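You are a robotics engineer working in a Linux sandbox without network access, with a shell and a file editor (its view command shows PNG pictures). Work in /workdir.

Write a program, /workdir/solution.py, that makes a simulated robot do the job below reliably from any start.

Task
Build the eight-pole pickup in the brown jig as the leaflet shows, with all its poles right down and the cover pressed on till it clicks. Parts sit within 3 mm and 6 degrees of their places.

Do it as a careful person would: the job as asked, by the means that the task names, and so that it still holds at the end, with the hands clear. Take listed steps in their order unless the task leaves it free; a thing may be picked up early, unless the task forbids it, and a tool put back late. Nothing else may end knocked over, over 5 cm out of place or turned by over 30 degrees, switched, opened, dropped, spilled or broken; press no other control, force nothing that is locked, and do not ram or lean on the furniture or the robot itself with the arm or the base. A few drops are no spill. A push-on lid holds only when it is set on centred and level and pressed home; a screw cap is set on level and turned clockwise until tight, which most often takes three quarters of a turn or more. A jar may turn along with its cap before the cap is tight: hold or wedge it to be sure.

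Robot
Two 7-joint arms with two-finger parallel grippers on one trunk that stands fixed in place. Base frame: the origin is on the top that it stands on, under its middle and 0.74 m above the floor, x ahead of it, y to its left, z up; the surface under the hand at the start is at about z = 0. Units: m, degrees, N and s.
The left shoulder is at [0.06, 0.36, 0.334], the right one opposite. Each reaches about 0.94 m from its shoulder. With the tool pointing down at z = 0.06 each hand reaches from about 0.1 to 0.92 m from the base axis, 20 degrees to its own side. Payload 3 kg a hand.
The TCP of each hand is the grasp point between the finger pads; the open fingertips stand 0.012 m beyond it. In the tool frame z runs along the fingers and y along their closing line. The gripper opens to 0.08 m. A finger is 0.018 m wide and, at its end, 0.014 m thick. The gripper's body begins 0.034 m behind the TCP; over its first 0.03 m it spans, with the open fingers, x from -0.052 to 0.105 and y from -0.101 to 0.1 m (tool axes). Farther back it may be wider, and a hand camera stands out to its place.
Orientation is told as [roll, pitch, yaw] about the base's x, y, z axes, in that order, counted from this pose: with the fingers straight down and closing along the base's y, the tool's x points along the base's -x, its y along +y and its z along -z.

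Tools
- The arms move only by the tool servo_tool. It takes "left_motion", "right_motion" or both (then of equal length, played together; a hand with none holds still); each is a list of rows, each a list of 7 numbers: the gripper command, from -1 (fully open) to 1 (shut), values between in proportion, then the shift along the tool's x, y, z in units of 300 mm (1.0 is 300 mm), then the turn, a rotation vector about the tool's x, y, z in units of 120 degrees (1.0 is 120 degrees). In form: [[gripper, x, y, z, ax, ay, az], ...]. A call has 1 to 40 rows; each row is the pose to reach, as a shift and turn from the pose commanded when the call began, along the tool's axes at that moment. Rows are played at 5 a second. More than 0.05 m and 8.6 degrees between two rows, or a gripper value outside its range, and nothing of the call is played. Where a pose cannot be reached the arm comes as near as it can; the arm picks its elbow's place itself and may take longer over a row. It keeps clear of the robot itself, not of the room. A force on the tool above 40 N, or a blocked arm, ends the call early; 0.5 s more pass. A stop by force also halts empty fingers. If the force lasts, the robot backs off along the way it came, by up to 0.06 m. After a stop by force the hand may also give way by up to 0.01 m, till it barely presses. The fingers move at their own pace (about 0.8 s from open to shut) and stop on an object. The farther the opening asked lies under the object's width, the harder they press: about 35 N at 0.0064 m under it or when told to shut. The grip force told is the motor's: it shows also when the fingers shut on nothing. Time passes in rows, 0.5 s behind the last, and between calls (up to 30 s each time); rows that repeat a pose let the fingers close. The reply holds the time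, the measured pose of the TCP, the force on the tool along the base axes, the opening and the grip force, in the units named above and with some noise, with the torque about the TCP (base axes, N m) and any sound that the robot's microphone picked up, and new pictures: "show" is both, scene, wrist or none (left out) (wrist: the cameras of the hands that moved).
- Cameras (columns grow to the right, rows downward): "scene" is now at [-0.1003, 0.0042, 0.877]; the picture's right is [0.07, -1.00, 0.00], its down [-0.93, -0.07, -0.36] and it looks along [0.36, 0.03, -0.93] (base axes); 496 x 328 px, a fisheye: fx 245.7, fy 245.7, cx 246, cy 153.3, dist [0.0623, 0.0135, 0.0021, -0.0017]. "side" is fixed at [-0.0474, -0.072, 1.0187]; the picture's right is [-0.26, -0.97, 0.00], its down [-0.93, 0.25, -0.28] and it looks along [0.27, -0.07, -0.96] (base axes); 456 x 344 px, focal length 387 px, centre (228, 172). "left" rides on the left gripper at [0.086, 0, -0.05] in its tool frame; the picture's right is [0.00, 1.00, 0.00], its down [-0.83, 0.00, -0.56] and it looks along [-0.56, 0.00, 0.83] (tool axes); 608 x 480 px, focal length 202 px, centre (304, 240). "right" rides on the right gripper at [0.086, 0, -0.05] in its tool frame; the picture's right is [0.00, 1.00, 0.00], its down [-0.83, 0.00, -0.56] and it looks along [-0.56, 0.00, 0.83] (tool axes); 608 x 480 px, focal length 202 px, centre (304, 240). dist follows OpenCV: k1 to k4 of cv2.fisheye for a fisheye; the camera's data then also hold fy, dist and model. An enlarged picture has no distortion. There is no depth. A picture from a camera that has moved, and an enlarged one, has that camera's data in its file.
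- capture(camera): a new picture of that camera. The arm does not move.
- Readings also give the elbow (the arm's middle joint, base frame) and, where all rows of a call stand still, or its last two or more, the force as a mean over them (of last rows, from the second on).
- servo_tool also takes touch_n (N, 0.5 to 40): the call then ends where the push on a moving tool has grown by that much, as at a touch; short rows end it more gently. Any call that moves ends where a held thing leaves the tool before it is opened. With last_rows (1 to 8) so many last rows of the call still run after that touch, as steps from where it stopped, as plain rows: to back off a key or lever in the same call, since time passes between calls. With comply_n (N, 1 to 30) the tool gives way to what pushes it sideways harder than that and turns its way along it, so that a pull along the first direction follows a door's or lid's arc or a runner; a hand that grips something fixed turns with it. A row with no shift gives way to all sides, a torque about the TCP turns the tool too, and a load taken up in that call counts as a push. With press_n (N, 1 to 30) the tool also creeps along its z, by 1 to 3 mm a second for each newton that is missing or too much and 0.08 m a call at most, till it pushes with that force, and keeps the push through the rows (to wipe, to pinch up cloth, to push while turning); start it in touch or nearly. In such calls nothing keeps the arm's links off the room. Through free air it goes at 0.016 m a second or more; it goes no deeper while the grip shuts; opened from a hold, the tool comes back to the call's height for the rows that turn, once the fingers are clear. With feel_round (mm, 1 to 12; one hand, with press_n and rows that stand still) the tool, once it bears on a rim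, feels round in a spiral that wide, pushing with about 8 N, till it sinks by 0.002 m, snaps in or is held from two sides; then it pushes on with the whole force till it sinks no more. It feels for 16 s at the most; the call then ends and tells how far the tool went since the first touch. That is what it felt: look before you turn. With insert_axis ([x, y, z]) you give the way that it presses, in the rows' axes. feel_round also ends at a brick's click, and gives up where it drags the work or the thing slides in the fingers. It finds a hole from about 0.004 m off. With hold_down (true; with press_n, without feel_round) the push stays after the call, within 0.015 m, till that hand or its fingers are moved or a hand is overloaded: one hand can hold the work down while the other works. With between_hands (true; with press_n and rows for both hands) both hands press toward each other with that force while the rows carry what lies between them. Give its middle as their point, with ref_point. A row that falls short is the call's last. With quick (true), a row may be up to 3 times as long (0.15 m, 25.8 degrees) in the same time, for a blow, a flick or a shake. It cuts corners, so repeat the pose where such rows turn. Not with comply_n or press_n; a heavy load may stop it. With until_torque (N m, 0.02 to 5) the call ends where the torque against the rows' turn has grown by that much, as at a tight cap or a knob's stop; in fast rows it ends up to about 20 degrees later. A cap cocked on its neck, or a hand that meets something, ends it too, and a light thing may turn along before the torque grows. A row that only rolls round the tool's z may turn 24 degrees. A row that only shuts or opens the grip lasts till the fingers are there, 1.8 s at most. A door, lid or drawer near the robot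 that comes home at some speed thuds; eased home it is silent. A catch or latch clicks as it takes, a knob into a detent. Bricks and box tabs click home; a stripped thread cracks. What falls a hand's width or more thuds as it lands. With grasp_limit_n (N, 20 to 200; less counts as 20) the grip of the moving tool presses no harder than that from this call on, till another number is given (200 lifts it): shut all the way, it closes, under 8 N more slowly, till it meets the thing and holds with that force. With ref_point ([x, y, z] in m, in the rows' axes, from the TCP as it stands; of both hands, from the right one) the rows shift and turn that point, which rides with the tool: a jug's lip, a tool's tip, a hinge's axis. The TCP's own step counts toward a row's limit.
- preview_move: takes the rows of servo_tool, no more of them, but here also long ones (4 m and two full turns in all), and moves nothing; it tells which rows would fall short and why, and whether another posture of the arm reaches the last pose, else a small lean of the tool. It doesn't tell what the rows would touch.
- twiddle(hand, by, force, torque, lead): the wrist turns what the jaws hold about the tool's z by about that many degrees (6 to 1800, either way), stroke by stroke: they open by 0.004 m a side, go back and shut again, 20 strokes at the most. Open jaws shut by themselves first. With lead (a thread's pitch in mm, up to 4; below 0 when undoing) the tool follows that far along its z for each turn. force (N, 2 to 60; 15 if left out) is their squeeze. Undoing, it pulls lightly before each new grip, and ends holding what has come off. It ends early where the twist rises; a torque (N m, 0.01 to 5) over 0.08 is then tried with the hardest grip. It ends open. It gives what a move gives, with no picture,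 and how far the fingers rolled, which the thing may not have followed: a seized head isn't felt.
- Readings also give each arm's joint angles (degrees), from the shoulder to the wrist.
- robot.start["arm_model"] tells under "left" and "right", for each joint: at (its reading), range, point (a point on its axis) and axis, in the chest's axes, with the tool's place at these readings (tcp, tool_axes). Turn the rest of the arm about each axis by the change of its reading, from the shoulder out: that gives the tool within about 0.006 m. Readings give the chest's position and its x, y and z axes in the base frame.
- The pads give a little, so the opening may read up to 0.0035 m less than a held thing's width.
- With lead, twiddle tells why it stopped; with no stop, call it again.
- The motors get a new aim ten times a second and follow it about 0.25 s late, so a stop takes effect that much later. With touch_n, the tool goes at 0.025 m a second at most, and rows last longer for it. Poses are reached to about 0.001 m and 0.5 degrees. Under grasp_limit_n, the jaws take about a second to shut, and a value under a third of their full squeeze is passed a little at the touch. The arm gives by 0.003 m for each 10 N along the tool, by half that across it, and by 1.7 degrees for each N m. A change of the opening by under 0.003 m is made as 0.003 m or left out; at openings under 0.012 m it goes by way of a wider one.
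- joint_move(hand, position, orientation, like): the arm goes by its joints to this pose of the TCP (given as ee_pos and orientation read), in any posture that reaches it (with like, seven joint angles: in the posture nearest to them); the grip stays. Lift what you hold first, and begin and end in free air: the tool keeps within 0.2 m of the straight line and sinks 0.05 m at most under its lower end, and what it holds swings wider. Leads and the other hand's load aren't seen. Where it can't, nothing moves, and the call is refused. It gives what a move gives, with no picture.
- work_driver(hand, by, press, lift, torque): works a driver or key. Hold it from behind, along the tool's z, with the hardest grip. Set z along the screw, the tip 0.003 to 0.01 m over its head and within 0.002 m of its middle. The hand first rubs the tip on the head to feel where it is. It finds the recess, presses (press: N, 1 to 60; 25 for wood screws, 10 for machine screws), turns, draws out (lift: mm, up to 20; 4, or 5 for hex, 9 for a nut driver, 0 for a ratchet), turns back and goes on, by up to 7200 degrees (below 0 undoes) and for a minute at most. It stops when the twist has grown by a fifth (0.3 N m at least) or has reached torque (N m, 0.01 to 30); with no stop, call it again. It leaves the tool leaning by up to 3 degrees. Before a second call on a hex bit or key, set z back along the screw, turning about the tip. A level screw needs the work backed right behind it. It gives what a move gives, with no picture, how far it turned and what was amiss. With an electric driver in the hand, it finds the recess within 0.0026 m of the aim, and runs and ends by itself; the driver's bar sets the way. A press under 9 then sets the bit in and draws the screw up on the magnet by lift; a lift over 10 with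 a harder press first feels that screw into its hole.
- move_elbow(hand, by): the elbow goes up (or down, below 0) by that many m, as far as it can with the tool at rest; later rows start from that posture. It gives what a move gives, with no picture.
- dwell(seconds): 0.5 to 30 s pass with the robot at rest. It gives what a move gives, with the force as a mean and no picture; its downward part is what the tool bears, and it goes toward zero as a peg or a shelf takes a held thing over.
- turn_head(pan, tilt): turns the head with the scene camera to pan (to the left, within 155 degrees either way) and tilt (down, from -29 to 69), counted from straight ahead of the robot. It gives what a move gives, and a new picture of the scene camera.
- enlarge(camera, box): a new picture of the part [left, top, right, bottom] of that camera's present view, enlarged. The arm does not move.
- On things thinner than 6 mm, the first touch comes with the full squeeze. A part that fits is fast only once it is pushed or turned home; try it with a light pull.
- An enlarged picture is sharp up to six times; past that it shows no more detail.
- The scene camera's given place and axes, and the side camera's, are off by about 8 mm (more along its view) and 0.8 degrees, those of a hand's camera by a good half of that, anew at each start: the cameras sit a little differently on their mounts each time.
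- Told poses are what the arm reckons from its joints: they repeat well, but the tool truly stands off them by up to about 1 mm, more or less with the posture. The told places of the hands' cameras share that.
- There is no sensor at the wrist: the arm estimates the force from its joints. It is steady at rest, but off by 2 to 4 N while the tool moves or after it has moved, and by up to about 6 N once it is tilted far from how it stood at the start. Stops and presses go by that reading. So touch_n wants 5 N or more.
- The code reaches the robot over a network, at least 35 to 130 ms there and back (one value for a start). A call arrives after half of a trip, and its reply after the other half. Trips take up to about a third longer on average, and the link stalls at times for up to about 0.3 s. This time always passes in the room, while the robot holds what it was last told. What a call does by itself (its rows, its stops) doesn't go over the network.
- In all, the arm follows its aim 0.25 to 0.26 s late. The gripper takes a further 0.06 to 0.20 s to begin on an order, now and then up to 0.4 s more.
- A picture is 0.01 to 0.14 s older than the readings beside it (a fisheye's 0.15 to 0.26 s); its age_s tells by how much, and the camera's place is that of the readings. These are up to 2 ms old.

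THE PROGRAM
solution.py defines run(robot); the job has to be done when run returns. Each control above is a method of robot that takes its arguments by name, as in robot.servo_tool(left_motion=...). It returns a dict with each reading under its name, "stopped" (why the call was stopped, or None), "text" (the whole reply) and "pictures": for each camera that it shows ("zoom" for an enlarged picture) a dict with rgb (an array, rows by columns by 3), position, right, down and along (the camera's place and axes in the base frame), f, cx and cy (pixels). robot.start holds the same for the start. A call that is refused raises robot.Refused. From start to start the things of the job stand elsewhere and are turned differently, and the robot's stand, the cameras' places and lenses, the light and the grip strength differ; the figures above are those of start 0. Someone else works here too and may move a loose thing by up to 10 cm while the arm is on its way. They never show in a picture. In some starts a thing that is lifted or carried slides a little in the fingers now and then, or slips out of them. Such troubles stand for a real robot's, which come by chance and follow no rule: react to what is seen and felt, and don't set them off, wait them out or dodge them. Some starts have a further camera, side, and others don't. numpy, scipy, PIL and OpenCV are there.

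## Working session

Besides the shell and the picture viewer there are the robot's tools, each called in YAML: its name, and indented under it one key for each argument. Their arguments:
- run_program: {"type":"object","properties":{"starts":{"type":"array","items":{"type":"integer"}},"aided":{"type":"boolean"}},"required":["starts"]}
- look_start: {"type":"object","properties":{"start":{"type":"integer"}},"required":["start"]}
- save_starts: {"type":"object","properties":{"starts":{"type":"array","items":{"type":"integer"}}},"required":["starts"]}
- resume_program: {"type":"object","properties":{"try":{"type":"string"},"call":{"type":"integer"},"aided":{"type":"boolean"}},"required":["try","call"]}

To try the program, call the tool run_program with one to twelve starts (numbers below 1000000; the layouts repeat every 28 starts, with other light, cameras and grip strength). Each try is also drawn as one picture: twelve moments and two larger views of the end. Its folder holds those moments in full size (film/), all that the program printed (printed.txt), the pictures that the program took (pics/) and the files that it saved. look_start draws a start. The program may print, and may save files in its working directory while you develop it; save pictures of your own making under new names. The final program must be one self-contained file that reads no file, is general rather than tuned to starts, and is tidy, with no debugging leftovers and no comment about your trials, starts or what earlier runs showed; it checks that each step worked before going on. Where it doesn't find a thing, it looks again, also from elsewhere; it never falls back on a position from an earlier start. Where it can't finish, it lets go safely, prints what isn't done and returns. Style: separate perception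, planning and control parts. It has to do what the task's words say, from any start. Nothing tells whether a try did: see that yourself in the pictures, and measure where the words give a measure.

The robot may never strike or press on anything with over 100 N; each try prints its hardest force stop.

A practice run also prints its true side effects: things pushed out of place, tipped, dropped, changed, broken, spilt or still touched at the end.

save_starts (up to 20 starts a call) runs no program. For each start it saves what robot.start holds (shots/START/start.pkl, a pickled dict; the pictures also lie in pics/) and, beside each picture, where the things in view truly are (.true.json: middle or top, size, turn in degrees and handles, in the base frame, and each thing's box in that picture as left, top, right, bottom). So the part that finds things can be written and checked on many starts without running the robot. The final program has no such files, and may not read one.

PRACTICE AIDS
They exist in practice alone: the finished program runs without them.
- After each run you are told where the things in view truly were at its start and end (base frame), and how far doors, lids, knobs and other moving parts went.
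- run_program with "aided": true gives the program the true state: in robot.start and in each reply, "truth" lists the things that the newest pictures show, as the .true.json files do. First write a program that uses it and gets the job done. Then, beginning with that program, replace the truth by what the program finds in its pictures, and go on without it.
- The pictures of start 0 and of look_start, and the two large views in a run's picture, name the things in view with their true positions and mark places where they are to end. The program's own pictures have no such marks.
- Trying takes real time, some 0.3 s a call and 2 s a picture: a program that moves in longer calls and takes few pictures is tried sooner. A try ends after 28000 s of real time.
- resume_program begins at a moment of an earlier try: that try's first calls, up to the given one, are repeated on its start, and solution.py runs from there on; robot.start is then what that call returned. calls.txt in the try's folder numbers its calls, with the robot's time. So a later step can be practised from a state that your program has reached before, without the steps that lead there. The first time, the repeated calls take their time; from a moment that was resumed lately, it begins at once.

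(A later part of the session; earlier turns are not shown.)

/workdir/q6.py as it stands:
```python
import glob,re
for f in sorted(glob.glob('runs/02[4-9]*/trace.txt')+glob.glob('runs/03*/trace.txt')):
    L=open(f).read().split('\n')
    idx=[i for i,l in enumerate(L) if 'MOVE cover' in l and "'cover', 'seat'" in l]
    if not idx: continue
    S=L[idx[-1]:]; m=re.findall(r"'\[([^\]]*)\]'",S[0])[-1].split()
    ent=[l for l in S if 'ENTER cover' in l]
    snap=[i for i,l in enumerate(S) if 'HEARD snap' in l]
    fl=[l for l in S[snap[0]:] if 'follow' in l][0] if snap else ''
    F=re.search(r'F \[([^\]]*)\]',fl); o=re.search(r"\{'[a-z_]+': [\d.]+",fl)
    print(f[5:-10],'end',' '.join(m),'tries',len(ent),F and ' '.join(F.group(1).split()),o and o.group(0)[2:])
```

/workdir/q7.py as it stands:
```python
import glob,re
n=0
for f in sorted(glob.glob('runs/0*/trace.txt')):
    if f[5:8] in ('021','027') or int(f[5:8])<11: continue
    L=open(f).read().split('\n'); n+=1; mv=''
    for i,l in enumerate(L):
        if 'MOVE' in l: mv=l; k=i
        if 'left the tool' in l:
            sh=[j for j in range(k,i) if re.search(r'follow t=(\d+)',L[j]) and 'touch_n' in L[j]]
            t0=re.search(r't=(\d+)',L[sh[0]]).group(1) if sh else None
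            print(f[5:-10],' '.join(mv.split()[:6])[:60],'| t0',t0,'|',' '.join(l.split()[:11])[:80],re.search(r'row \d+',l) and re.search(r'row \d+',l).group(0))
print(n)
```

View /workdir/v/a.png

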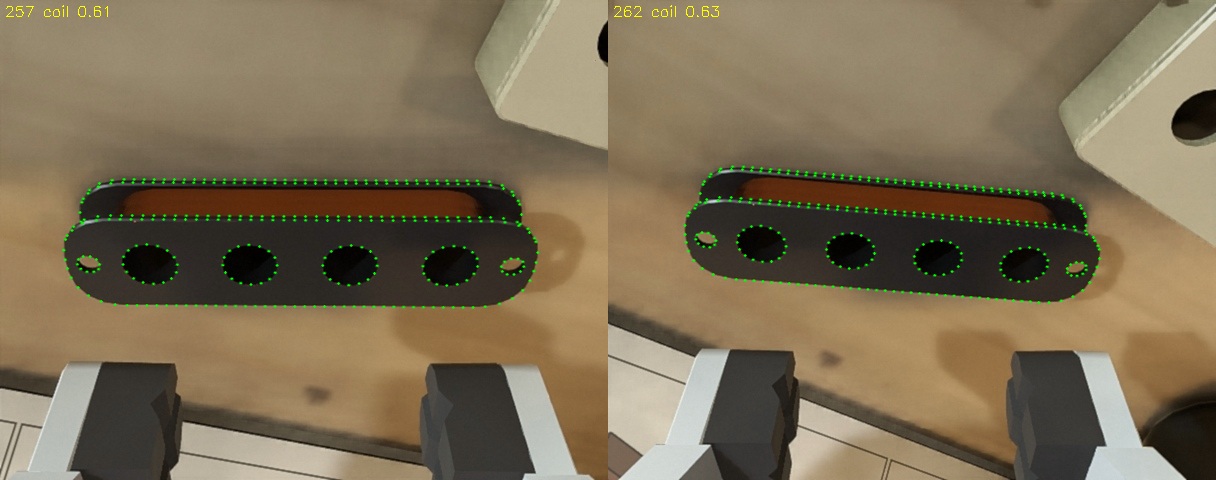

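```bash
cd /workdir; tail -12 runs/027_start60/printed.txt | cut -c1-200; grep -l Traceback runs/*/printed.txt; python3 q6.py | tail -14; python3 q7.py | tail -8
```

```text
[55] DROP 0 [ 325. -196.   55.  -90.    0.   -0.]
[60] Setback: the left arm was stopped on its way, or its load has slipped.
031_start148 end 326. -197. 38. -90. -0. -0. tries 1 -2.7 7.1 24.2 press_n': 23.0
031_start149 end 325. -195. 37. -90. -0. 0. tries 1 -1.7 5.5 22.4 press_n': 23.0
032_start150 end 326. -196. 38. -90. 0. -0. tries 1 -3.1 5.6 23.9 press_n': 23.0
032_start151 end 326. -195. 37. -90. 0. -0. tries 1 -4.8 6.6 21.3 press_n': 23.0
032_start152 end 326. -196. 37. -90. -0. -0. tries 1 -1.4 5.3 21.8 press_n': 23.0
032_start153 end 325. -195. 37. -90. -0. -0. tries 1 -3.2 7.5 24.7 press_n': 23.0
032_start154 end 325. -395. 39. 90. 10. 0. tries 1 -3.1 4.6 28.5 press_n': 30.0
032_start155 end 325. -195. 38. -89. -0. -0. tries 1 -3.7 7.4 23.8 press_n': 23.0
032_start156 end 325. -195. 38. -90. 0. -0. tries 1 -2. 6.5 22.3 press_n': 23.0
032_start157 end 325. -196. 37. -90. -0. -0. tries 1 -3.6 7.4 23.4 press_n': 23.0
032_start158 end 324. -193. 38. -90. 0. 0. tries 1 -1.8 5.3 22.3 press_n': 23.0
032_start159 end 325. -196. 37. -90. -0. -0. tries 1 -3.9 3.9 23. press_n': 23.0
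032_start160 end 326. -195. 37. -91. 0. 0. tries 1 -1.1 5.2 22.4 press_n': 23.0
032_start161 end 326. -295. 38. -90. -0. -0. tries 1 -3.4 10.1 24.7 press_n': 23.0
031_start148 [156] MOVE magnet ('left', 'magnet', 'seat', | t0 193 | [177] SLIP left [ 325. -172. 67. -90. -27. 0.] w None
031_start149 [88] MOVE coil ('left', 'coil', 'seat', | t0 114 | [101] SLIP left [ 314. -215. 62. -90. 10. -0.] w None
031_start149 [193] MOVE coil ('left', 'coil', 'seat', | t0 227 | [208] SLIP left [ 337. -216. 54. -90. 1. -0.] w None
032_start151 [203] MOVE pole ('left', 'pole', 'seat', | t0 245 | [211] SLIP left [ 234. -214. 65. -105. -0. 0.] w row 4
032_start155 [70] MOVE baseplate ('left', 'baseplate', 'seat', | t0 111 | [79] SLIP left [ 180. -176. 53. -135. 0. 0.] w row 5
032_start155 [285] MOVE pole ('left', 'pole', 'seat', | t0 362 | [293] SLIP left [ 243. -200. 68. -45. -0. 0.] w row 5
032_start161 [160] MOVE coil ('left', 'coil', 'seat', | t0 248 | [177] SLIP left [ 227. -287. 62. -135. 0. 0.] w row 5
101
```

run_program:
  starts: [162,163,164,165,166,167,168,169,170,171,172,173]

```text
start 162: the program ran to its end; ended at 1025 s after 890 calls; force stops 0; side effects: none; picture: runs/033_start162/film.png
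truly, at the start (base frame, m): brass baseplate middle [0.16, -0.07, 0.009], turned 153.0 degrees; flat ceramic magnet middle [0.151, -0.254, 0.003], turned -139.0 degrees; wound copper coil middle [0.227, -0.313, 0.006], turned 101.0 degrees; wound copper coil middle [0.444, -0.115, 0.006], turned -72.0 degrees; steel pole piece middle [0.292, -0.293, 0.012], turned 174.0 degrees; steel pole piece middle [0.253, -0.053, 0.012], turned 129.0 degrees; steel pole piece middle [0.214, -0.159, 0.012], turned 44.0 degrees; steel pole piece middle [0.324, -0.296, 0.012], turned 44.0 degrees; steel pole piece middle [0.213, -0.196, 0.012], turned 44.0 degrees; steel pole piece middle [0.284, -0.324, 0.012], turned 162.0 degrees; steel pole piece middle [0.268, -0.194, 0.012], turned -124.0 degrees; steel pole piece middle [0.382, -0.205, 0.005], turned -73.0 degrees; cream pickup cover middle [0.326, -0.089, 0.008], turned -13.0 degrees; pickup leaflet middle [0.595, -0.11, 0.133], turned -91.0 degrees; boxed pickup middle [0.225, -0.46, 0.018], turned 0.0 degrees; boxed tuner set middle [0.3, -0.575, 0.017], turned -90.0 degrees
truly, at the end (base frame, m): brass baseplate middle [0.325, -0.196, 0.023], turned 90.0 degrees; flat ceramic magnet middle [0.325, -0.195, 0.019], turned -90.0 degrees; wound copper coil middle [0.337, -0.195, 0.028], turned 90.0 degrees; wound copper coil middle [0.314, -0.196, 0.028], turned -89.0 degrees; steel pole piece middle [0.313, -0.187, 0.028], turned 173.0 degrees; steel pole piece middle [0.314, -0.206, 0.028], turned 44.0 degrees; steel pole piece middle [0.314, -0.168, 0.028], turned 59.0 degrees; steel pole piece middle [0.337, -0.223, 0.028], turned -150.0 degrees; steel pole piece middle [0.314, -0.225, 0.028], turned -123.0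 degrees; steel pole piece middle [0.338, -0.205, 0.028], turned -46.0 degrees; cream pickup cover middle [0.325, -0.196, 0.029], turned -90.0 degrees; pickup leaflet middle [0.595, -0.11, 0.133], turned -91.0 degrees; brown shipping carton back top flap middle [0.204, -0.78, 0.011], turned to 0.0 degrees (shut 90.0, open 0.0); boxed bridge middle [0.3, -0.82, 0.014], turned -90.0 degrees; boxed knob set middle [0.3, -0.7, 0.015], turned -90.0 degrees; brown shipping carton back wall middle [0.115, -0.78, 0.011], turned to 178.0 degrees (shut 90.0, open 0.0)
truly, parts that move: brown shipping carton back top flap turns from 90 (shut) to 0 (open) degrees: 0 at the start, 0 to 0 on the way, 0 at the end; brown shipping carton left top flap turns from 90 (shut) to 0 (open) degrees: 0 at the start, 0 to 0 on the way, 0 at the end; brown shipping carton back wall turns from 90 (shut) to 0 (open) degrees: 178 at the start, 178 to 178 on the way, 178 at the end; brown shipping carton front top flap turns from 90 (shut) to 0 (open) degrees: 0 at the start, 0 to 0 on the way, 0 at the end; brown shipping carton left wall turns from 90 (shut) to 0 (open) degrees: 2 at the start, 2 to 2 on the way, 2 at the end
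[302] Setback: a part has slipped from the fingers.
[377] Setback: the pole has not stayed where it was set down.
[479] Setback: the pole has not stayed where it was set down.
[652] Setback: the fingers do not get hold of the cover.
[718] Setback: the fingers do not get hold of the cover.
[790] Setback: the fingers do not get hold of the cover.
[887] The pickup is built.
real 1627 calls 889

start 163: the program ran to its end; ended at 464 s after 406 calls; force stops 0; side effects: none; picture: runs/033_start163/film.png
truly, at the start (base frame, m): brass baseplate middle [0.221, -0.052, 0.009], turned 35.0 degrees; flat ceramic magnet middle [0.303, -0.343, 0.003], turned 146.0 degrees; wound copper coil middle [0.195, -0.212, 0.006], turned -7.0 degrees; wound copper coil middle [0.423, -0.078, 0.006], turned 71.0 degrees; steel pole piece middle [0.371, -0.171, 0.012], turned 104.0 degrees; steel pole piece middle [0.339, -0.016, 0.012], turned -112.0 degrees; steel pole piece middle [0.357, -0.323, 0.012], turned -166.0 degrees; steel pole piece middle [0.277, -0.253, 0.012], turned 64.0 degrees; cream pickup cover middle [0.335, -0.065, 0.008], turned 0.0 degrees; pickup leaflet middle [0.593, -0.122, 0.133], turned -91.0 degrees; boxed pickup middle [0.225, -0.46, 0.018], turned 0.0 degrees; boxed tuner set middle [0.3, -0.575, 0.017], turned -90.0 degrees; carton leaflet middle [0.504, -0.72, 0.133], turned -90.0 degrees; hardware leaflet middle [0.614, 0.38, 0.133], turned -90.0 degrees; teal guitar body middle [0.346, 0.221, 0.035], turned -90.0 degrees
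truly, at the end (base frame, m): brass baseplate middle [0.325, -0.196, 0.023], turned 90.0 degrees; flat ceramic magnet middle [0.326, -0.196, 0.019], turned 90.0 degrees; wound copper coil middle [0.313, -0.196, 0.028], turned -90.0 degrees; wound copper coil middle [0.338, -0.196, 0.028], turned 90.0 degrees; steel pole piece middle [0.337, -0.168, 0.028], turned -52.0 degrees; steel pole piece middle [0.313, -0.187, 0.028], turned -86.0 degrees; steel pole piece middle [0.338, -0.225, 0.028], turned 44.0 degrees; steel pole piece middle [0.338, -0.206, 0.028], turned 76.0 degrees; steel pole piece middle [0.313, -0.168, 0.028], turned 88.0 degrees; steel pole piece middle [0.337, -0.187, 0.028], turned -112.0 degrees; steel pole piece middle [0.313, -0.225, 0.028], turned -165.0 degrees; steel pole piece middle [0.313, -0.206, 0.028], turned 62.0 degrees; cream pickup cover middle [0.325, -0.196, 0.029], turned -90.0 degrees; pickup leaflet middle [0.593, -0.122, 0.133], turned -91.0 degrees; brown shipping carton back top flap middle [0.204, -0.78, 0.011], turned to 0.0 degrees (shut 90.0, open 0.0); boxed bridge middle [0.3, -0.82, 0.014], turned -90.0 degrees
truly, parts that move: brown shipping carton left top flap turns from 90 (shut) to 0 (open) degrees: 0 at the start, 0 to 0 on the way, 0 at the end; brown shipping carton front top flap turns from 90 (shut) to 0 (open) degrees: 0 at the start, 0 to 0 on the way, 0 at the end; brown shipping carton back top flap turns from 90 (shut) to 0 (open) degrees: 0 at the start, 0 to 0 on the way, 0 at the end; brown shipping carton left wall turns from 90 (shut) to 0 (open) degrees: 2 at the start, 2 to 2 on the way, 2 at the end
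[93] Setback: the coil is not where it was.
[404] The pickup is built.
real 889 calls 406

start 164: the program ran to its end; ended at 367 s after 332 calls; force stops 0; side effects: none; picture: runs/033_start164/film.png
truly, at the start (base frame, m): brass baseplate middle [0.221, -0.083, 0.009], turned -100.0 degrees; flat ceramic magnet middle [0.226, -0.255, 0.003], turned 83.0 degrees; wound copper coil middle [0.104, -0.159, 0.006], turned -156.0 degrees; wound copper coil middle [0.317, -0.334, 0.006], turned 31.0 degrees; steel pole piece middle [0.372, -0.119, 0.012], turned -89.0 degrees; steel pole piece middle [0.275, -0.19, 0.012], turned 24.0 degrees; steel pole piece middle [0.422, -0.124, 0.012], turned -84.0 degrees; steel pole piece middle [0.361, -0.272, 0.012], turned -38.0 degrees; steel pole piece middle [0.22, -0.168, 0.012], turned 28.0 degrees; cream pickup cover middle [0.353, -0.046, 0.008], turned -10.0 degrees; pickup leaflet middle [0.57, -0.203, 0.133], turned -86.0 degrees; boxed pickup middle [0.225, -0.46, 0.018], turned 0.0 degrees; boxed tuner set middle [0.3, -0.575, 0.017], turned -90.0 degrees; carton leaflet middle [0.504, -0.72, 0.133], turned -90.0 degrees; brown shipping carton left top flap middle [0.2, -0.6, 0.008], turned to 0.0 degrees (shut 90.0, open 0.0); boxed knob set middle [0.3, -0.7, 0.015], turned -90.0 degrees
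truly, at the end (base frame, m): brass baseplate middle [0.325, -0.196, 0.023], turned -90.0 degrees; flat ceramic magnet middle [0.325, -0.195, 0.019], turned 90.0 degrees; wound copper coil middle [0.336, -0.195, 0.028], turned -90.0 degrees; wound copper coil middle [0.312, -0.196, 0.028], turned 90.0 degrees; steel pole piece middle [0.312, -0.186, 0.028], turned -89.0 degrees; steel pole piece middle [0.313, -0.167, 0.028], turned 24.0 degrees; steel pole piece middle [0.337, -0.204, 0.028], turned -23.0 degrees; steel pole piece middle [0.337, -0.166, 0.028], turned -75.0 degrees; steel pole piece middle [0.336, -0.186, 0.028], turned -85.0 degrees; steel pole piece middle [0.337, -0.224, 0.028], turned -149.0 degrees; steel pole piece middle [0.313, -0.224, 0.028], turned -38.0 degrees; steel pole piece middle [0.313, -0.205, 0.028], turned 29.0 degrees; cream pickup cover middle [0.325, -0.196, 0.029], turned -90.0 degrees; pickup leaflet middle [0.57, -0.203, 0.133], turned -86.0 degrees; brown shipping carton back top flap middle [0.204, -0.78, 0.011], turned to 0.0 degrees (shut 90.0, open 0.0); boxed bridge middle [0.3, -0.82, 0.014], turned -90.0 degrees
truly, parts that move: brown shipping carton left top flap turns from 90 (shut) to 0 (open) degrees: 0 at the start, 0 to 0 on the way, 0 at the end; brown shipping carton front top flap turns from 90 (shut) to 0 (open) degrees: 0 at the start, 0 to 0 on the way, 0 at the end; brown shipping carton back top flap turns from 90 (shut) to 0 (open) degrees: 0 at the start, 0 to 0 on the way, 0 at the end; brown shipping carton left wall turns from 90 (shut) to 0 (open) degrees: 2 at the start, 2 to 2 on the way, 2 at the end
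[330] The pickup is built.
real 756 calls 332

start 165: the program ran to its end; ended at 458 s after 367 calls; force stops 0; side effects: none; picture: runs/033_start165/film.png
truly, at the start (base frame, m): brass baseplate middle [0.158, -0.141, 0.009], turned -98.0 degrees; flat ceramic magnet middle [0.342, -0.365, 0.003], turned 145.0 degrees; wound copper coil middle [0.082, -0.164, 0.006], turned 73.0 degrees; wound copper coil middle [0.195, -0.059, 0.006], turned 5.0 degrees; steel pole piece middle [0.249, -0.183, 0.012], turned 115.0 degrees; steel pole piece middle [0.391, -0.162, 0.005], turned 101.0 degrees; steel pole piece middle [0.244, -0.211, 0.012], turned 81.0 degrees; steel pole piece middle [0.24, -0.285, 0.012], turned 109.0 degrees; steel pole piece middle [0.306, -0.412, 0.012], turned 73.0 degrees; steel pole piece middle [0.459, -0.096, 0.012], turned -127.0 degrees; cream pickup cover middle [0.37, -0.074, 0.008], turned 21.0 degrees; pickup leaflet middle [0.593, -0.193, 0.133], turned -90.0 degrees; boxed tuner set middle [0.3, -0.575, 0.017], turned -90.0 degrees; boxed pickup middle [0.225, -0.46, 0.018], turned 0.0 degrees; carton leaflet middle [0.504, -0.72, 0.133], turned -90.0 degrees; brown shipping carton left top flap middle [0.2, -0.6, 0.008], turned to 0.0 degrees (shut 90.0, open 0.0)
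truly, at the end (base frame, m): brass baseplate middle [0.326, -0.196, 0.023], turned -90.0 degrees; flat ceramic magnet middle [0.326, -0.196, 0.019], turned -91.0 degrees; wound copper coil middle [0.338, -0.196, 0.028], turned 90.0 degrees; wound copper coil middle [0.315, -0.196, 0.028], turned 90.0 degrees; steel pole piece middle [0.314, -0.167, 0.028], turned 114.0 degrees; steel pole piece middle [0.338, -0.224, 0.028], turned 109.0 degrees; steel pole piece middle [0.339, -0.205, 0.028], turned 14.0 degrees; steel pole piece middle [0.315, -0.186, 0.028], turned 80.0 degrees; steel pole piece middle [0.314, -0.224, 0.028], turned 111.0 degrees; steel pole piece middle [0.338, -0.168, 0.028], turned 73.0 degrees; steel pole piece middle [0.338, -0.186, 0.028], turned -142.0 degrees; steel pole piece middle [0.315, -0.206, 0.028], turned -31.0 degrees; cream pickup cover middle [0.326, -0.196, 0.029], turned 90.0 degrees; pickup leaflet middle [0.593, -0.193, 0.133], turned -90.0 degrees; brown shipping carton back top flap middle [0.204, -0.78, 0.011], turned to 0.0 degrees (shut 90.0, open 0.0); boxed bridge middle [0.3, -0.82, 0.014], turned -90.0 degrees
truly, parts that move: brown shipping carton left top flap turns from 90 (shut) to 0 (open) degrees: 0 at the start, 0 to 0 on the way, 0 at the end; brown shipping carton back top flap turns from 90 (shut) to 0 (open) degrees: 0 at the start, 0 to 0 on the way, 0 at the end
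[365] The pickup is built.
real 892 calls 367

start 166: the program ran to its end; ended at 463 s after 365 calls; force stops 0; side effects: none; picture: runs/033_start166/film.png
truly, at the start (base frame, m): brass baseplate middle [0.097, -0.164, 0.009], turned 144.0 degrees; flat ceramic magnet middle [0.241, -0.293, 0.003], turned -107.0 degrees; wound copper coil middle [0.285, -0.363, 0.006], turned 90.0 degrees; wound copper coil middle [0.428, -0.094, 0.006], turned -102.0 degrees; steel pole piece middle [0.279, -0.138, 0.012], turned -100.0 degrees; steel pole piece middle [0.371, -0.23, 0.012], turned 146.0 degrees; steel pole piece middle [0.262, -0.175, 0.012], turned 115.0 degrees; steel pole piece middle [0.359, -0.383, 0.012], turned -55.0 degrees; steel pole piece middle [0.293, -0.109, 0.012], turned -42.0 degrees; steel pole piece middle [0.306, -0.272, 0.012], turned -137.0 degrees; cream pickup cover middle [0.359, -0.067, 0.008], turned 89.0 degrees; pickup leaflet middle [0.579, -0.15, 0.133], turned -90.0 degrees; carton leaflet middle [0.504, -0.72, 0.133], turned -90.0 degrees; boxed tuner set middle [0.3, -0.575, 0.017], turned -90.0 degrees; boxed pickup middle [0.225, -0.46, 0.018], turned 0.0 degrees; boxed knob set middle [0.3, -0.7, 0.015], turned -90.0 degrees
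truly, at the end (base frame, m): brass baseplate middle [0.326, -0.196, 0.023], turned -90.0 degrees; flat ceramic magnet middle [0.325, -0.196, 0.019], turned -90.0 degrees; wound copper coil middle [0.313, -0.196, 0.028], turned 90.0 degrees; wound copper coil middle [0.337, -0.195, 0.028], turned 90.0 degrees; steel pole piece middle [0.337, -0.205, 0.028], turned 84.0 degrees; steel pole piece middle [0.313, -0.186, 0.028], turned -100.0 degrees; steel pole piece middle [0.313, -0.167, 0.028], turned 147.0 degrees; steel pole piece middle [0.313, -0.205, 0.028], turned 114.0 degrees; steel pole piece middle [0.338, -0.223, 0.028], turned -56.0 degrees; steel pole piece middle [0.337, -0.167, 0.028], turned -33.0 degrees; steel pole piece middle [0.313, -0.224, 0.028], turned -136.0 degrees; steel pole piece middle [0.338, -0.185, 0.028], turned -124.0 degrees; cream pickup cover middle [0.326, -0.196, 0.029], turned 91.0 degrees; pickup leaflet middle [0.579, -0.15, 0.133], turned -90.0 degrees; brown shipping carton back top flap middle [0.204, -0.78, 0.011], turned to 0.0 degrees (shut 90.0, open 0.0); boxed bridge middle [0.3, -0.82, 0.014], turned -90.0 degrees
truly, parts that move: brown shipping carton left top flap turns from 90 (shut) to 0 (open) degrees: 0 at the start, 0 to 0 on the way, 0 at the end; brown shipping carton back top flap turns from 90 (shut) to 0 (open) degrees: 0 at the start, 0 to 0 on the way, 0 at the end
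[360] The pickup is built.
real 865 calls 362

start 167: the program ran to its end; ended at 490 s after 401 calls; force stops 0; side effects: none; picture: runs/033_start167/film.png
truly, at the start (base frame, m): brass baseplate middle [0.138, -0.041, 0.009], turned 15.0 degrees; flat ceramic magnet middle [0.312, -0.356, 0.003], turned -78.0 degrees; wound copper coil middle [0.216, -0.308, 0.006], turned 79.0 degrees; wound copper coil middle [0.442, -0.091, 0.006], turned -90.0 degrees; steel pole piece middle [0.36, -0.271, 0.012], turned -146.0 degrees; steel pole piece middle [0.273, -0.294, 0.012], turned -137.0 degrees; steel pole piece middle [0.328, -0.285, 0.012], turned 109.0 degrees; steel pole piece middle [0.463, -0.016, 0.012], turned -51.0 degrees; cream pickup cover middle [0.355, -0.051, 0.008], turned 24.0 degrees; pickup leaflet middle [0.595, -0.117, 0.133], turned -89.0 degrees; carton leaflet middle [0.504, -0.72, 0.133], turned -90.0 degrees; boxed tuner set middle [0.3, -0.575, 0.017], turned -90.0 degrees; boxed pickup middle [0.225, -0.46, 0.018], turned 0.0 degrees; boxed knob set middle [0.3, -0.7, 0.015], turned -90.0 degrees; teal guitar body middle [0.346, 0.221, 0.035], turned -90.0 degrees; brown shipping carton left top flap middle [0.2, -0.6, 0.008], turned to 0.0 degrees (shut 90.0, open 0.0)
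truly, at the end (base frame, m): brass baseplate middle [0.326, -0.196, 0.023], turned -90.0 degrees; flat ceramic magnet middle [0.326, -0.197, 0.019], turned -90.0 degrees; wound copper coil middle [0.314, -0.196, 0.028], turned 90.0 degrees; wound copper coil middle [0.338, -0.196, 0.028], turned -90.0 degrees; steel pole piece middle [0.339, -0.206, 0.028], turned -159.0 degrees; steel pole piece middle [0.313, -0.224, 0.028], turned -149.0 degrees; steel pole piece middle [0.338, -0.187, 0.028], turned 14.0 degrees; steel pole piece middle [0.314, -0.167, 0.028], turned -138.0 degrees; steel pole piece middle [0.314, -0.186, 0.028], turned 110.0 degrees; steel pole piece middle [0.314, -0.205, 0.028], turned 109.0 degrees; steel pole piece middle [0.338, -0.167, 0.028], turned 44.0 degrees; steel pole piece middle [0.338, -0.224, 0.028], turned -37.0 degrees; cream pickup cover middle [0.326, -0.196, 0.029], turned 90.0 degrees; pickup leaflet middle [0.595, -0.117, 0.133], turned -89.0 degrees; brown shipping carton back top flap middle [0.204, -0.78, 0.011], turned to 0.0 degrees (shut 90.0, open 0.0); boxed bridge middle [0.3, -0.82, 0.014], turned -90.0 degrees
truly, parts that move: brown shipping carton left top flap turns from 90 (shut) to 0 (open) degrees: 0 at the start, 0 to 0 on the way, 0 at the end; brown shipping carton front top flap turns from 90 (shut) to 0 (open) degrees: 0 at the start, 0 to 0 on the way, 0 at the end; brown shipping carton back top flap turns from 90 (shut) to 0 (open) degrees: 0 at the start, 0 to 0 on the way, 0 at the end
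[50] Setback: the baseplate is not where it was.
[399] The pickup is built.
real 897 calls 401

start 168: the program ran to its end; ended at 388 s after 335 calls; force stops 0; side effects: none; picture: runs/033_start168/film.png
truly, at the start (base frame, m): brass baseplate middle [0.246, -0.26, 0.009], turned 130.0 degrees; flat ceramic magnet middle [0.143, -0.117, 0.003], turned -122.0 degrees; wound copper coil middle [0.225, -0.043, 0.006], turned 2.0 degrees; wound copper coil middle [0.111, -0.219, 0.006], turned 71.0 degrees; steel pole piece middle [0.341, -0.415, 0.012], turned -29.0 degrees; steel pole piece middle [0.435, -0.035, 0.012], turned -109.0 degrees; steel pole piece middle [0.454, -0.104, 0.012], turned 95.0 degrees; steel pole piece middle [0.281, -0.369, 0.012], turned 123.0 degrees; steel pole piece middle [0.346, -0.313, 0.012], turned 35.0 degrees; steel pole piece middle [0.389, -0.189, 0.012], turned -40.0 degrees; cream pickup cover middle [0.34, -0.066, 0.008], turned -6.0 degrees; pickup leaflet middle [0.581, -0.15, 0.133], turned -90.0 degrees; boxed tuner set middle [0.3, -0.575, 0.017], turned -90.0 degrees; carton leaflet middle [0.504, -0.72, 0.133], turned -90.0 degrees; boxed pickup middle [0.225, -0.46, 0.018], turned 0.0 degrees; boxed knob set middle [0.3, -0.7, 0.015], turned -90.0 degrees
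truly, at the end (base frame, m): brass baseplate middle [0.325, -0.195, 0.023], turned 90.0 degrees; flat ceramic magnet middle [0.325, -0.195, 0.019], turned -89.0 degrees; wound copper coil middle [0.314, -0.195, 0.028], turned 90.0 degrees; wound copper coil middle [0.337, -0.195, 0.028], turned 90.0 degrees; steel pole piece middle [0.337, -0.224, 0.028], turned -31.0 degrees; steel pole piece middle [0.337, -0.205, 0.028], turned -123.0 degrees; steel pole piece middle [0.337, -0.186, 0.028], turned 80.0 degrees; steel pole piece middle [0.337, -0.167, 0.028], turned 145.0 degrees; steel pole piece middle [0.314, -0.186, 0.028], turned -134.0 degrees; steel pole piece middle [0.313, -0.205, 0.028], turned 36.0 degrees; steel pole piece middle [0.313, -0.224, 0.028], turned -168.0 degrees; steel pole piece middle [0.313, -0.167, 0.028], turned -54.0 degrees; cream pickup cover middle [0.325, -0.195, 0.029], turned 90.0 degrees; pickup leaflet middle [0.581, -0.15, 0.133], turned -90.0 degrees; brown shipping carton back top flap middle [0.204, -0.78, 0.011], turned to 0.0 degrees (shut 90.0, open 0.0); boxed bridge middle [0.3, -0.82, 0.014], turned -90.0 degrees
truly, parts that move: brown shipping carton left top flap turns from 90 (shut) to 0 (open) degrees: 0 at the start, 0 to 0 on the way, 0 at the end; brown shipping carton back top flap turns from 90 (shut) to 0 (open) degrees: 0 at the start, 0 to 0 on the way, 0 at the end; brown shipping carton left wall turns from 90 (shut) to 0 (open) degrees: 2 at the start, 2 to 2 on the way, 2 at the end; brown shipping carton left bottom flap turns from 90 (shut) to 0 (open) degrees: 0 at the start, 0 to 0 on the way, 0 at the end
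[333] The pickup is built.
real 780 calls 335

start 169: the program ran to its end; ended at 455 s after 355 calls; force stops 0; side effects: none; picture: runs/033_start169/film.png
truly, at the start (base frame, m): brass baseplate middle [0.159, -0.109, 0.009], turned -99.0 degrees; flat ceramic magnet middle [0.278, -0.283, 0.003], turned -4.0 degrees; wound copper coil middle [0.208, -0.312, 0.006], turned 83.0 degrees; wound copper coil middle [0.452, -0.091, 0.006], turned -78.0 degrees; steel pole piece middle [0.446, -0.021, 0.012], turned -106.0 degrees; steel pole piece middle [0.408, -0.404, 0.012], turned 10.0 degrees; steel pole piece middle [0.372, -0.166, 0.012], turned -8.0 degrees; steel pole piece middle [0.298, -0.382, 0.012], turned -10.0 degrees; steel pole piece middle [0.381, -0.195, 0.012], turned -68.0 degrees; steel pole piece middle [0.373, -0.234, 0.012], turned 77.0 degrees; cream pickup cover middle [0.329, -0.071, 0.008], turned -120.0 degrees; pickup leaflet middle [0.59, -0.14, 0.133], turned -91.0 degrees; boxed tuner set middle [0.3, -0.575, 0.017], turned -90.0 degrees; boxed pickup middle [0.225, -0.46, 0.018], turned 0.0 degrees; carton leaflet middle [0.504, -0.72, 0.133], turned -90.0 degrees; boxed knob set middle [0.3, -0.7, 0.015], turned -90.0 degrees
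truly, at the end (base frame, m): brass baseplate middle [0.324, -0.196, 0.023], turned -90.0 degrees; flat ceramic magnet middle [0.324, -0.196, 0.019], turned 90.0 degrees; wound copper coil middle [0.312, -0.196, 0.028], turned 90.0 degrees; wound copper coil middle [0.336, -0.195, 0.028], turned -90.0 degrees; steel pole piece middle [0.336, -0.224, 0.028], turned 127.0 degrees; steel pole piece middle [0.336, -0.167, 0.028], turned -135.0 degrees; steel pole piece middle [0.336, -0.205, 0.028], turned 10.0 degrees; steel pole piece middle [0.311, -0.224, 0.028], turned -8.0 degrees; steel pole piece middle [0.336, -0.186, 0.028], turned -11.0 degrees; steel pole piece middle [0.312, -0.186, 0.028], turned -68.0 degrees; steel pole piece middle [0.311, -0.205, 0.028], turned 78.0 degrees; steel pole piece middle [0.312, -0.167, 0.028], turned -16.0 degrees; cream pickup cover middle [0.324, -0.196, 0.029], turned -90.0 degrees; pickup leaflet middle [0.59, -0.14, 0.133], turned -91.0 degrees; brown shipping carton back top flap middle [0.204, -0.78, 0.011], turned to 0.0 degrees (shut 90.0, open 0.0); boxed bridge middle [0.3, -0.82, 0.014], turned -90.0 degrees
truly, parts that move: brown shipping carton left top flap turns from 90 (shut) to 0 (open) degrees: 0 at the start, 0 to 0 on the way, 0 at the end; brown shipping carton back top flap turns from 90 (shut) to 0 (open) degrees: 0 at the start, 0 to 0 on the way, 0 at the end; brown shipping carton left wall turns from 90 (shut) to 0 (open) degrees: 2 at the start, 2 to 2 on the way, 2 at the end
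[353] The pickup is built.
real 856 calls 355

start 170: the program ran to its end; ended at 1048 s after 674 calls; force stops 0; side effects: none; picture: runs/033_start170/film.png
truly, at the start (base frame, m): brass baseplate middle [0.232, -0.262, 0.009], turned -135.0 degrees; wound copper coil middle [0.204, -0.382, 0.006], turned -89.0 degrees; wound copper coil middle [0.193, -0.539, 0.006], turned 76.0 degrees; steel pole piece middle [0.244, -0.334, 0.012], turned 161.0 degrees; steel pole piece middle [0.244, -0.536, 0.012], turned 178.0 degrees; steel pole piece middle [0.323, -0.579, 0.012], turned -147.0 degrees; steel pole piece middle [0.424, -0.543, 0.012], turned -62.0 degrees; steel pole piece middle [0.256, -0.492, 0.012], turned -32.0 degrees; steel pole piece middle [0.385, -0.458, 0.012], turned -163.0 degrees; steel pole piece middle [0.411, -0.608, 0.012], turned -66.0 degrees; steel pole piece middle [0.335, -0.315, 0.012], turned 94.0 degrees; cream pickup cover middle [0.411, -0.299, 0.008], turned -75.0 degrees; hardware leaflet middle [0.614, 0.18, 0.133], turned -90.0 degrees; teal guitar body middle [0.346, 0.021, 0.035], turned -90.0 degrees; pickup leaflet middle [0.588, -0.33, 0.133], turned -89.0 degrees; boxed pickup middle [0.225, -0.66, 0.018], turned 0.0 degrees
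truly, at the end (base frame, m): brass baseplate middle [0.325, -0.396, 0.023], turned -90.0 degrees; wound copper coil middle [0.336, -0.395, 0.028], turned -90.0 degrees; wound copper coil middle [0.313, -0.395, 0.028], turned 90.0 degrees; steel pole piece middle [0.313, -0.386, 0.028], turned 177.0 degrees; steel pole piece middle [0.337, -0.367, 0.028], turned -170.0 degrees; steel pole piece middle [0.313, -0.424, 0.028], turned -136.0 degrees; steel pole piece middle [0.337, -0.424, 0.028], turned 27.0 degrees; steel pole piece middle [0.337, -0.386, 0.028], turned -35.0 degrees; steel pole piece middle [0.313, -0.405, 0.028], turned -177.0 degrees; steel pole piece middle [0.337, -0.405, 0.028], turned -112.0 degrees; steel pole piece middle [0.313, -0.367, 0.028], turned 91.0 degrees; cream pickup cover middle [0.325, -0.396, 0.029], turned -91.0 degrees; teal guitar body middle [0.346, 0.021, 0.035], turned -90.0 degrees; boxed tuner set middle [0.3, -0.775, 0.017], turned -90.0 degrees; brown shipping carton left top flap middle [0.2, -0.8, 0.008], turned to 0.0 degrees (shut 90.0, open 0.0); boxed pickup middle [0.225, -0.66, 0.018], turned 0.0 degrees
truly, parts that move: brown shipping carton left top flap turns from 90 (shut) to 0 (open) degrees: 0 at the start, 0 to 0 on the way, 0 at the end; brown shipping carton front top flap turns from 90 (shut) to 0 (open) degrees: 0 at the start, 0 to 0 on the way, 0 at the end; brown shipping carton left wall turns from 90 (shut) to 0 (open) degrees: 2 at the start, 2 to 2 on the way, 2 at the end; brown shipping carton left bottom flap turns from 90 (shut) to 0 (open) degrees: 0 at the start, 0 to 0 on the way, 0 at the end
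[149] Setback: the left arm finds no way to [ 201. -383.   26.].
[207] Setback: no coil is found where it can be taken.
[307] Setback: the right arm finds no way to [ 294. -242.   21.].
[437] Setback: a part has slipped from the fingers.
[659] The pickup is built.
real 1799 calls 668

start 171: the program ran to its end; ended at 683 s after 536 calls; force stops 0; side effects: none; picture: runs/033_start171/film.png
truly, at the start (base frame, m): brass baseplate middle [0.105, -0.185, 0.009], turned -55.0 degrees; flat ceramic magnet middle [0.179, -0.207, 0.003], turned -80.0 degrees; wound copper coil middle [0.268, -0.279, 0.006], turned 99.0 degrees; wound copper coil middle [0.322, -0.483, 0.006], turned -93.0 degrees; steel pole piece middle [0.217, -0.253, 0.012], turned 93.0 degrees; steel pole piece middle [0.416, -0.233, 0.012], turned 81.0 degrees; steel pole piece middle [0.383, -0.336, 0.012], turned -136.0 degrees; steel pole piece middle [0.295, -0.118, 0.012], turned -170.0 degrees; steel pole piece middle [0.279, -0.361, 0.012], turned 33.0 degrees; steel pole piece middle [0.464, -0.307, 0.012], turned -112.0 degrees; steel pole piece middle [0.38, -0.24, 0.012], turned -74.0 degrees; cream pickup cover middle [0.271, -0.171, 0.008], turned -1.0 degrees; pickup leaflet middle [0.589, -0.241, 0.133], turned -93.0 degrees; boxed pickup middle [0.225, -0.56, 0.018], turned 0.0 degrees; boxed tuner set middle [0.3, -0.675, 0.017], turned -90.0 degrees; teal guitar body middle [0.346, 0.121, 0.035], turned -90.0 degrees
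truly, at the end (base frame, m): brass baseplate middle [0.324, -0.296, 0.023], turned 90.0 degrees; flat ceramic magnet middle [0.325, -0.296, 0.019], turned -91.0 degrees; wound copper coil middle [0.336, -0.296, 0.028], turned 90.0 degrees; wound copper coil middle [0.312, -0.295, 0.028], turned -90.0 degrees; steel pole piece middle [0.312, -0.267, 0.028], turned 120.0 degrees; steel pole piece middle [0.337, -0.325, 0.028], turned 65.0 degrees; steel pole piece middle [0.312, -0.286, 0.028], turned -135.0 degrees; steel pole piece middle [0.337, -0.306, 0.028], turned -171.0 degrees; steel pole piece middle [0.336, -0.268, 0.028], turned 89.0 degrees; steel pole piece middle [0.312, -0.305, 0.028], turned 34.0 degrees; steel pole piece middle [0.337, -0.287, 0.028], turned -113.0 degrees; steel pole piece middle [0.312, -0.324, 0.028], turned -89.0 degrees; cream pickup cover middle [0.324, -0.296, 0.029], turned 90.0 degrees; teal guitar body middle [0.346, 0.121, 0.035], turned -90.0 degrees; pickup leaflet middle [0.589, -0.241, 0.133], turned -93.0 degrees; boxed knob set middle [0.3, -0.8, 0.015], turned -90.0 degrees
truly, parts that move: brown shipping carton left top flap turns from 90 (shut) to 0 (open) degrees: 0 at the start, 0 to 0 on the way, 0 at the end; brown shipping carton back top flap turns from 90 (shut) to 0 (open) degrees: 0 at the start, 0 to 0 on the way, 0 at the end; brown shipping carton front top flap turns from 90 (shut) to 0 (open) degrees: 0 at the start, 0 to 0 on the way, 0 at the end
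[70] Setback: a part has slipped from the fingers.
[172] Setback: no magnet is found where it can be taken.
[534] The pickup is built.
real 1176 calls 536

start 172: the program ran to its end; ended at 406 s after 338 calls; force stops 0; side effects: none; picture: runs/033_start172/film.png
truly, at the start (base frame, m): brass baseplate middle [0.242, -0.058, 0.009], turned 90.0 degrees; flat ceramic magnet middle [0.107, -0.237, 0.003], turned 37.0 degrees; wound copper coil middle [0.082, -0.135, 0.006], turned 75.0 degrees; wound copper coil middle [0.447, -0.131, 0.006], turned -87.0 degrees; steel pole piece middle [0.403, -0.36, 0.012], turned 23.0 degrees; steel pole piece middle [0.307, -0.34, 0.012], turned 38.0 degrees; steel pole piece middle [0.379, -0.225, 0.012], turned 154.0 degrees; steel pole piece middle [0.245, -0.273, 0.012], turned 132.0 degrees; steel pole piece middle [0.216, -0.161, 0.012], turned 177.0 degrees; steel pole piece middle [0.244, -0.211, 0.012], turned 175.0 degrees; steel pole piece middle [0.366, -0.288, 0.012], turned -95.0 degrees; cream pickup cover middle [0.357, -0.063, 0.008], turned 115.0 degrees; pickup leaflet middle [0.585, -0.16, 0.133], turned -90.0 degrees; boxed tuner set middle [0.3, -0.575, 0.017], turned -90.0 degrees; boxed pickup middle [0.225, -0.46, 0.018], turned 0.0 degrees; carton leaflet middle [0.504, -0.72, 0.133], turned -90.0 degrees
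truly, at the end (base frame, m): brass baseplate middle [0.325, -0.196, 0.023], turned 90.0 degrees; flat ceramic magnet middle [0.324, -0.195, 0.019], turned 90.0 degrees; wound copper coil middle [0.312, -0.196, 0.028], turned 90.0 degrees; wound copper coil middle [0.336, -0.195, 0.028], turned -91.0 degrees; steel pole piece middle [0.336, -0.224, 0.028], turned 51.0 degrees; steel pole piece middle [0.336, -0.205, 0.028], turned 22.0 degrees; steel pole piece middle [0.337, -0.186, 0.028], turned 37.0 degrees; steel pole piece middle [0.312, -0.168, 0.028], turned 156.0 degrees; steel pole piece middle [0.312, -0.224, 0.028], turned 148.0 degrees; steel pole piece middle [0.312, -0.206, 0.028], turned -169.0 degrees; steel pole piece middle [0.312, -0.186, 0.028], turned 175.0 degrees; steel pole piece middle [0.337, -0.167, 0.028], turned -95.0 degrees; cream pickup cover middle [0.325, -0.196, 0.029], turned 90.0 degrees; pickup leaflet middle [0.585, -0.16, 0.133], turned -90.0 degrees; brown shipping carton back top flap middle [0.204, -0.78, 0.011], turned to 0.0 degrees (shut 90.0, open 0.0); boxed bridge middle [0.3, -0.82, 0.014], turned -90.0 degrees
truly, parts that move: brown shipping carton left top flap turns from 90 (shut) to 0 (open) degrees: 0 at the start, 0 to 0 on the way, 0 at the end; brown shipping carton back top flap turns from 90 (shut) to 0 (open) degrees: 0 at the start, 0 to 0 on the way, 0 at the end; brown shipping carton left wall turns from 90 (shut) to 0 (open) degrees: 2 at the start, 2 to 2 on the way, 2 at the end
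[336] The pickup is built.
real 794 calls 338

start 173: the program ran to its end; ended at 431 s after 345 calls; force stops 0; side effects: none; picture: runs/033_start173/film.png
truly, at the start (base frame, m): brass baseplate middle [0.21, -0.233, 0.009], turned 63.0 degrees; flat ceramic magnet middle [0.3, -0.329, 0.003], turned -119.0 degrees; wound copper coil middle [0.2, -0.344, 0.006], turned -86.0 degrees; wound copper coil middle [0.432, -0.092, 0.006], turned -98.0 degrees; steel pole piece middle [0.469, -0.019, 0.012], turned -143.0 degrees; steel pole piece middle [0.391, -0.07, 0.012], turned -105.0 degrees; steel pole piece middle [0.463, -0.194, 0.012], turned -4.0 degrees; steel pole piece middle [0.309, -0.27, 0.012], turned 36.0 degrees; steel pole piece middle [0.421, -0.381, 0.012], turned -24.0 degrees; steel pole piece middle [0.367, -0.289, 0.012], turned 75.0 degrees; steel pole piece middle [0.37, -0.161, 0.012], turned -63.0 degrees; cream pickup cover middle [0.274, -0.056, 0.008], turned -27.0 degrees; pickup leaflet middle [0.594, -0.167, 0.133], turned -89.0 degrees; boxed tuner set middle [0.3, -0.575, 0.017], turned -90.0 degrees; boxed pickup middle [0.225, -0.46, 0.018], turned 0.0 degrees; carton leaflet middle [0.504, -0.72, 0.133], turned -90.0 degrees
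truly, at the end (base frame, m): brass baseplate middle [0.326, -0.196, 0.023], turned 90.0 degrees; flat ceramic magnet middle [0.326, -0.196, 0.019], turned -90.0 degrees; wound copper coil middle [0.338, -0.196, 0.028], turned -90.0 degrees; wound copper coil middle [0.314, -0.196, 0.028], turned -90.0 degrees; steel pole piece middle [0.338, -0.187, 0.028], turned -173.0 degrees; steel pole piece middle [0.338, -0.168, 0.028], turned -120.0 degrees; steel pole piece middle [0.314, -0.225, 0.028], turned -19.0 degrees; steel pole piece middle [0.315, -0.187, 0.028], turned 37.0 degrees; steel pole piece middle [0.338, -0.206, 0.028], turned 36.0 degrees; steel pole piece middle [0.339, -0.225, 0.028], turned -25.0 degrees; steel pole piece middle [0.314, -0.206, 0.028], turned 74.0 degrees; steel pole piece middle [0.314, -0.168, 0.028], turned -83.0 degrees; cream pickup cover middle [0.326, -0.196, 0.029], turned 90.0 degrees; pickup leaflet middle [0.594, -0.167, 0.133], turned -89.0 degrees; brown shipping carton back top flap middle [0.204, -0.78, 0.011], turned to 0.0 degrees (shut 90.0, open 0.0); boxed bridge middle [0.3, -0.82, 0.014], turned -90.0 degrees
truly, parts that move: brown shipping carton left top flap turns from 90 (shut) to 0 (open) degrees: 0 at the start, 0 to 0 on the way, 0 at the end; brown shipping carton back top flap turns from 90 (shut) to 0 (open) degrees: 0 at the start, 0 to 0 on the way, 0 at the end
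[343] The pickup is built.
real 834 calls 345
```

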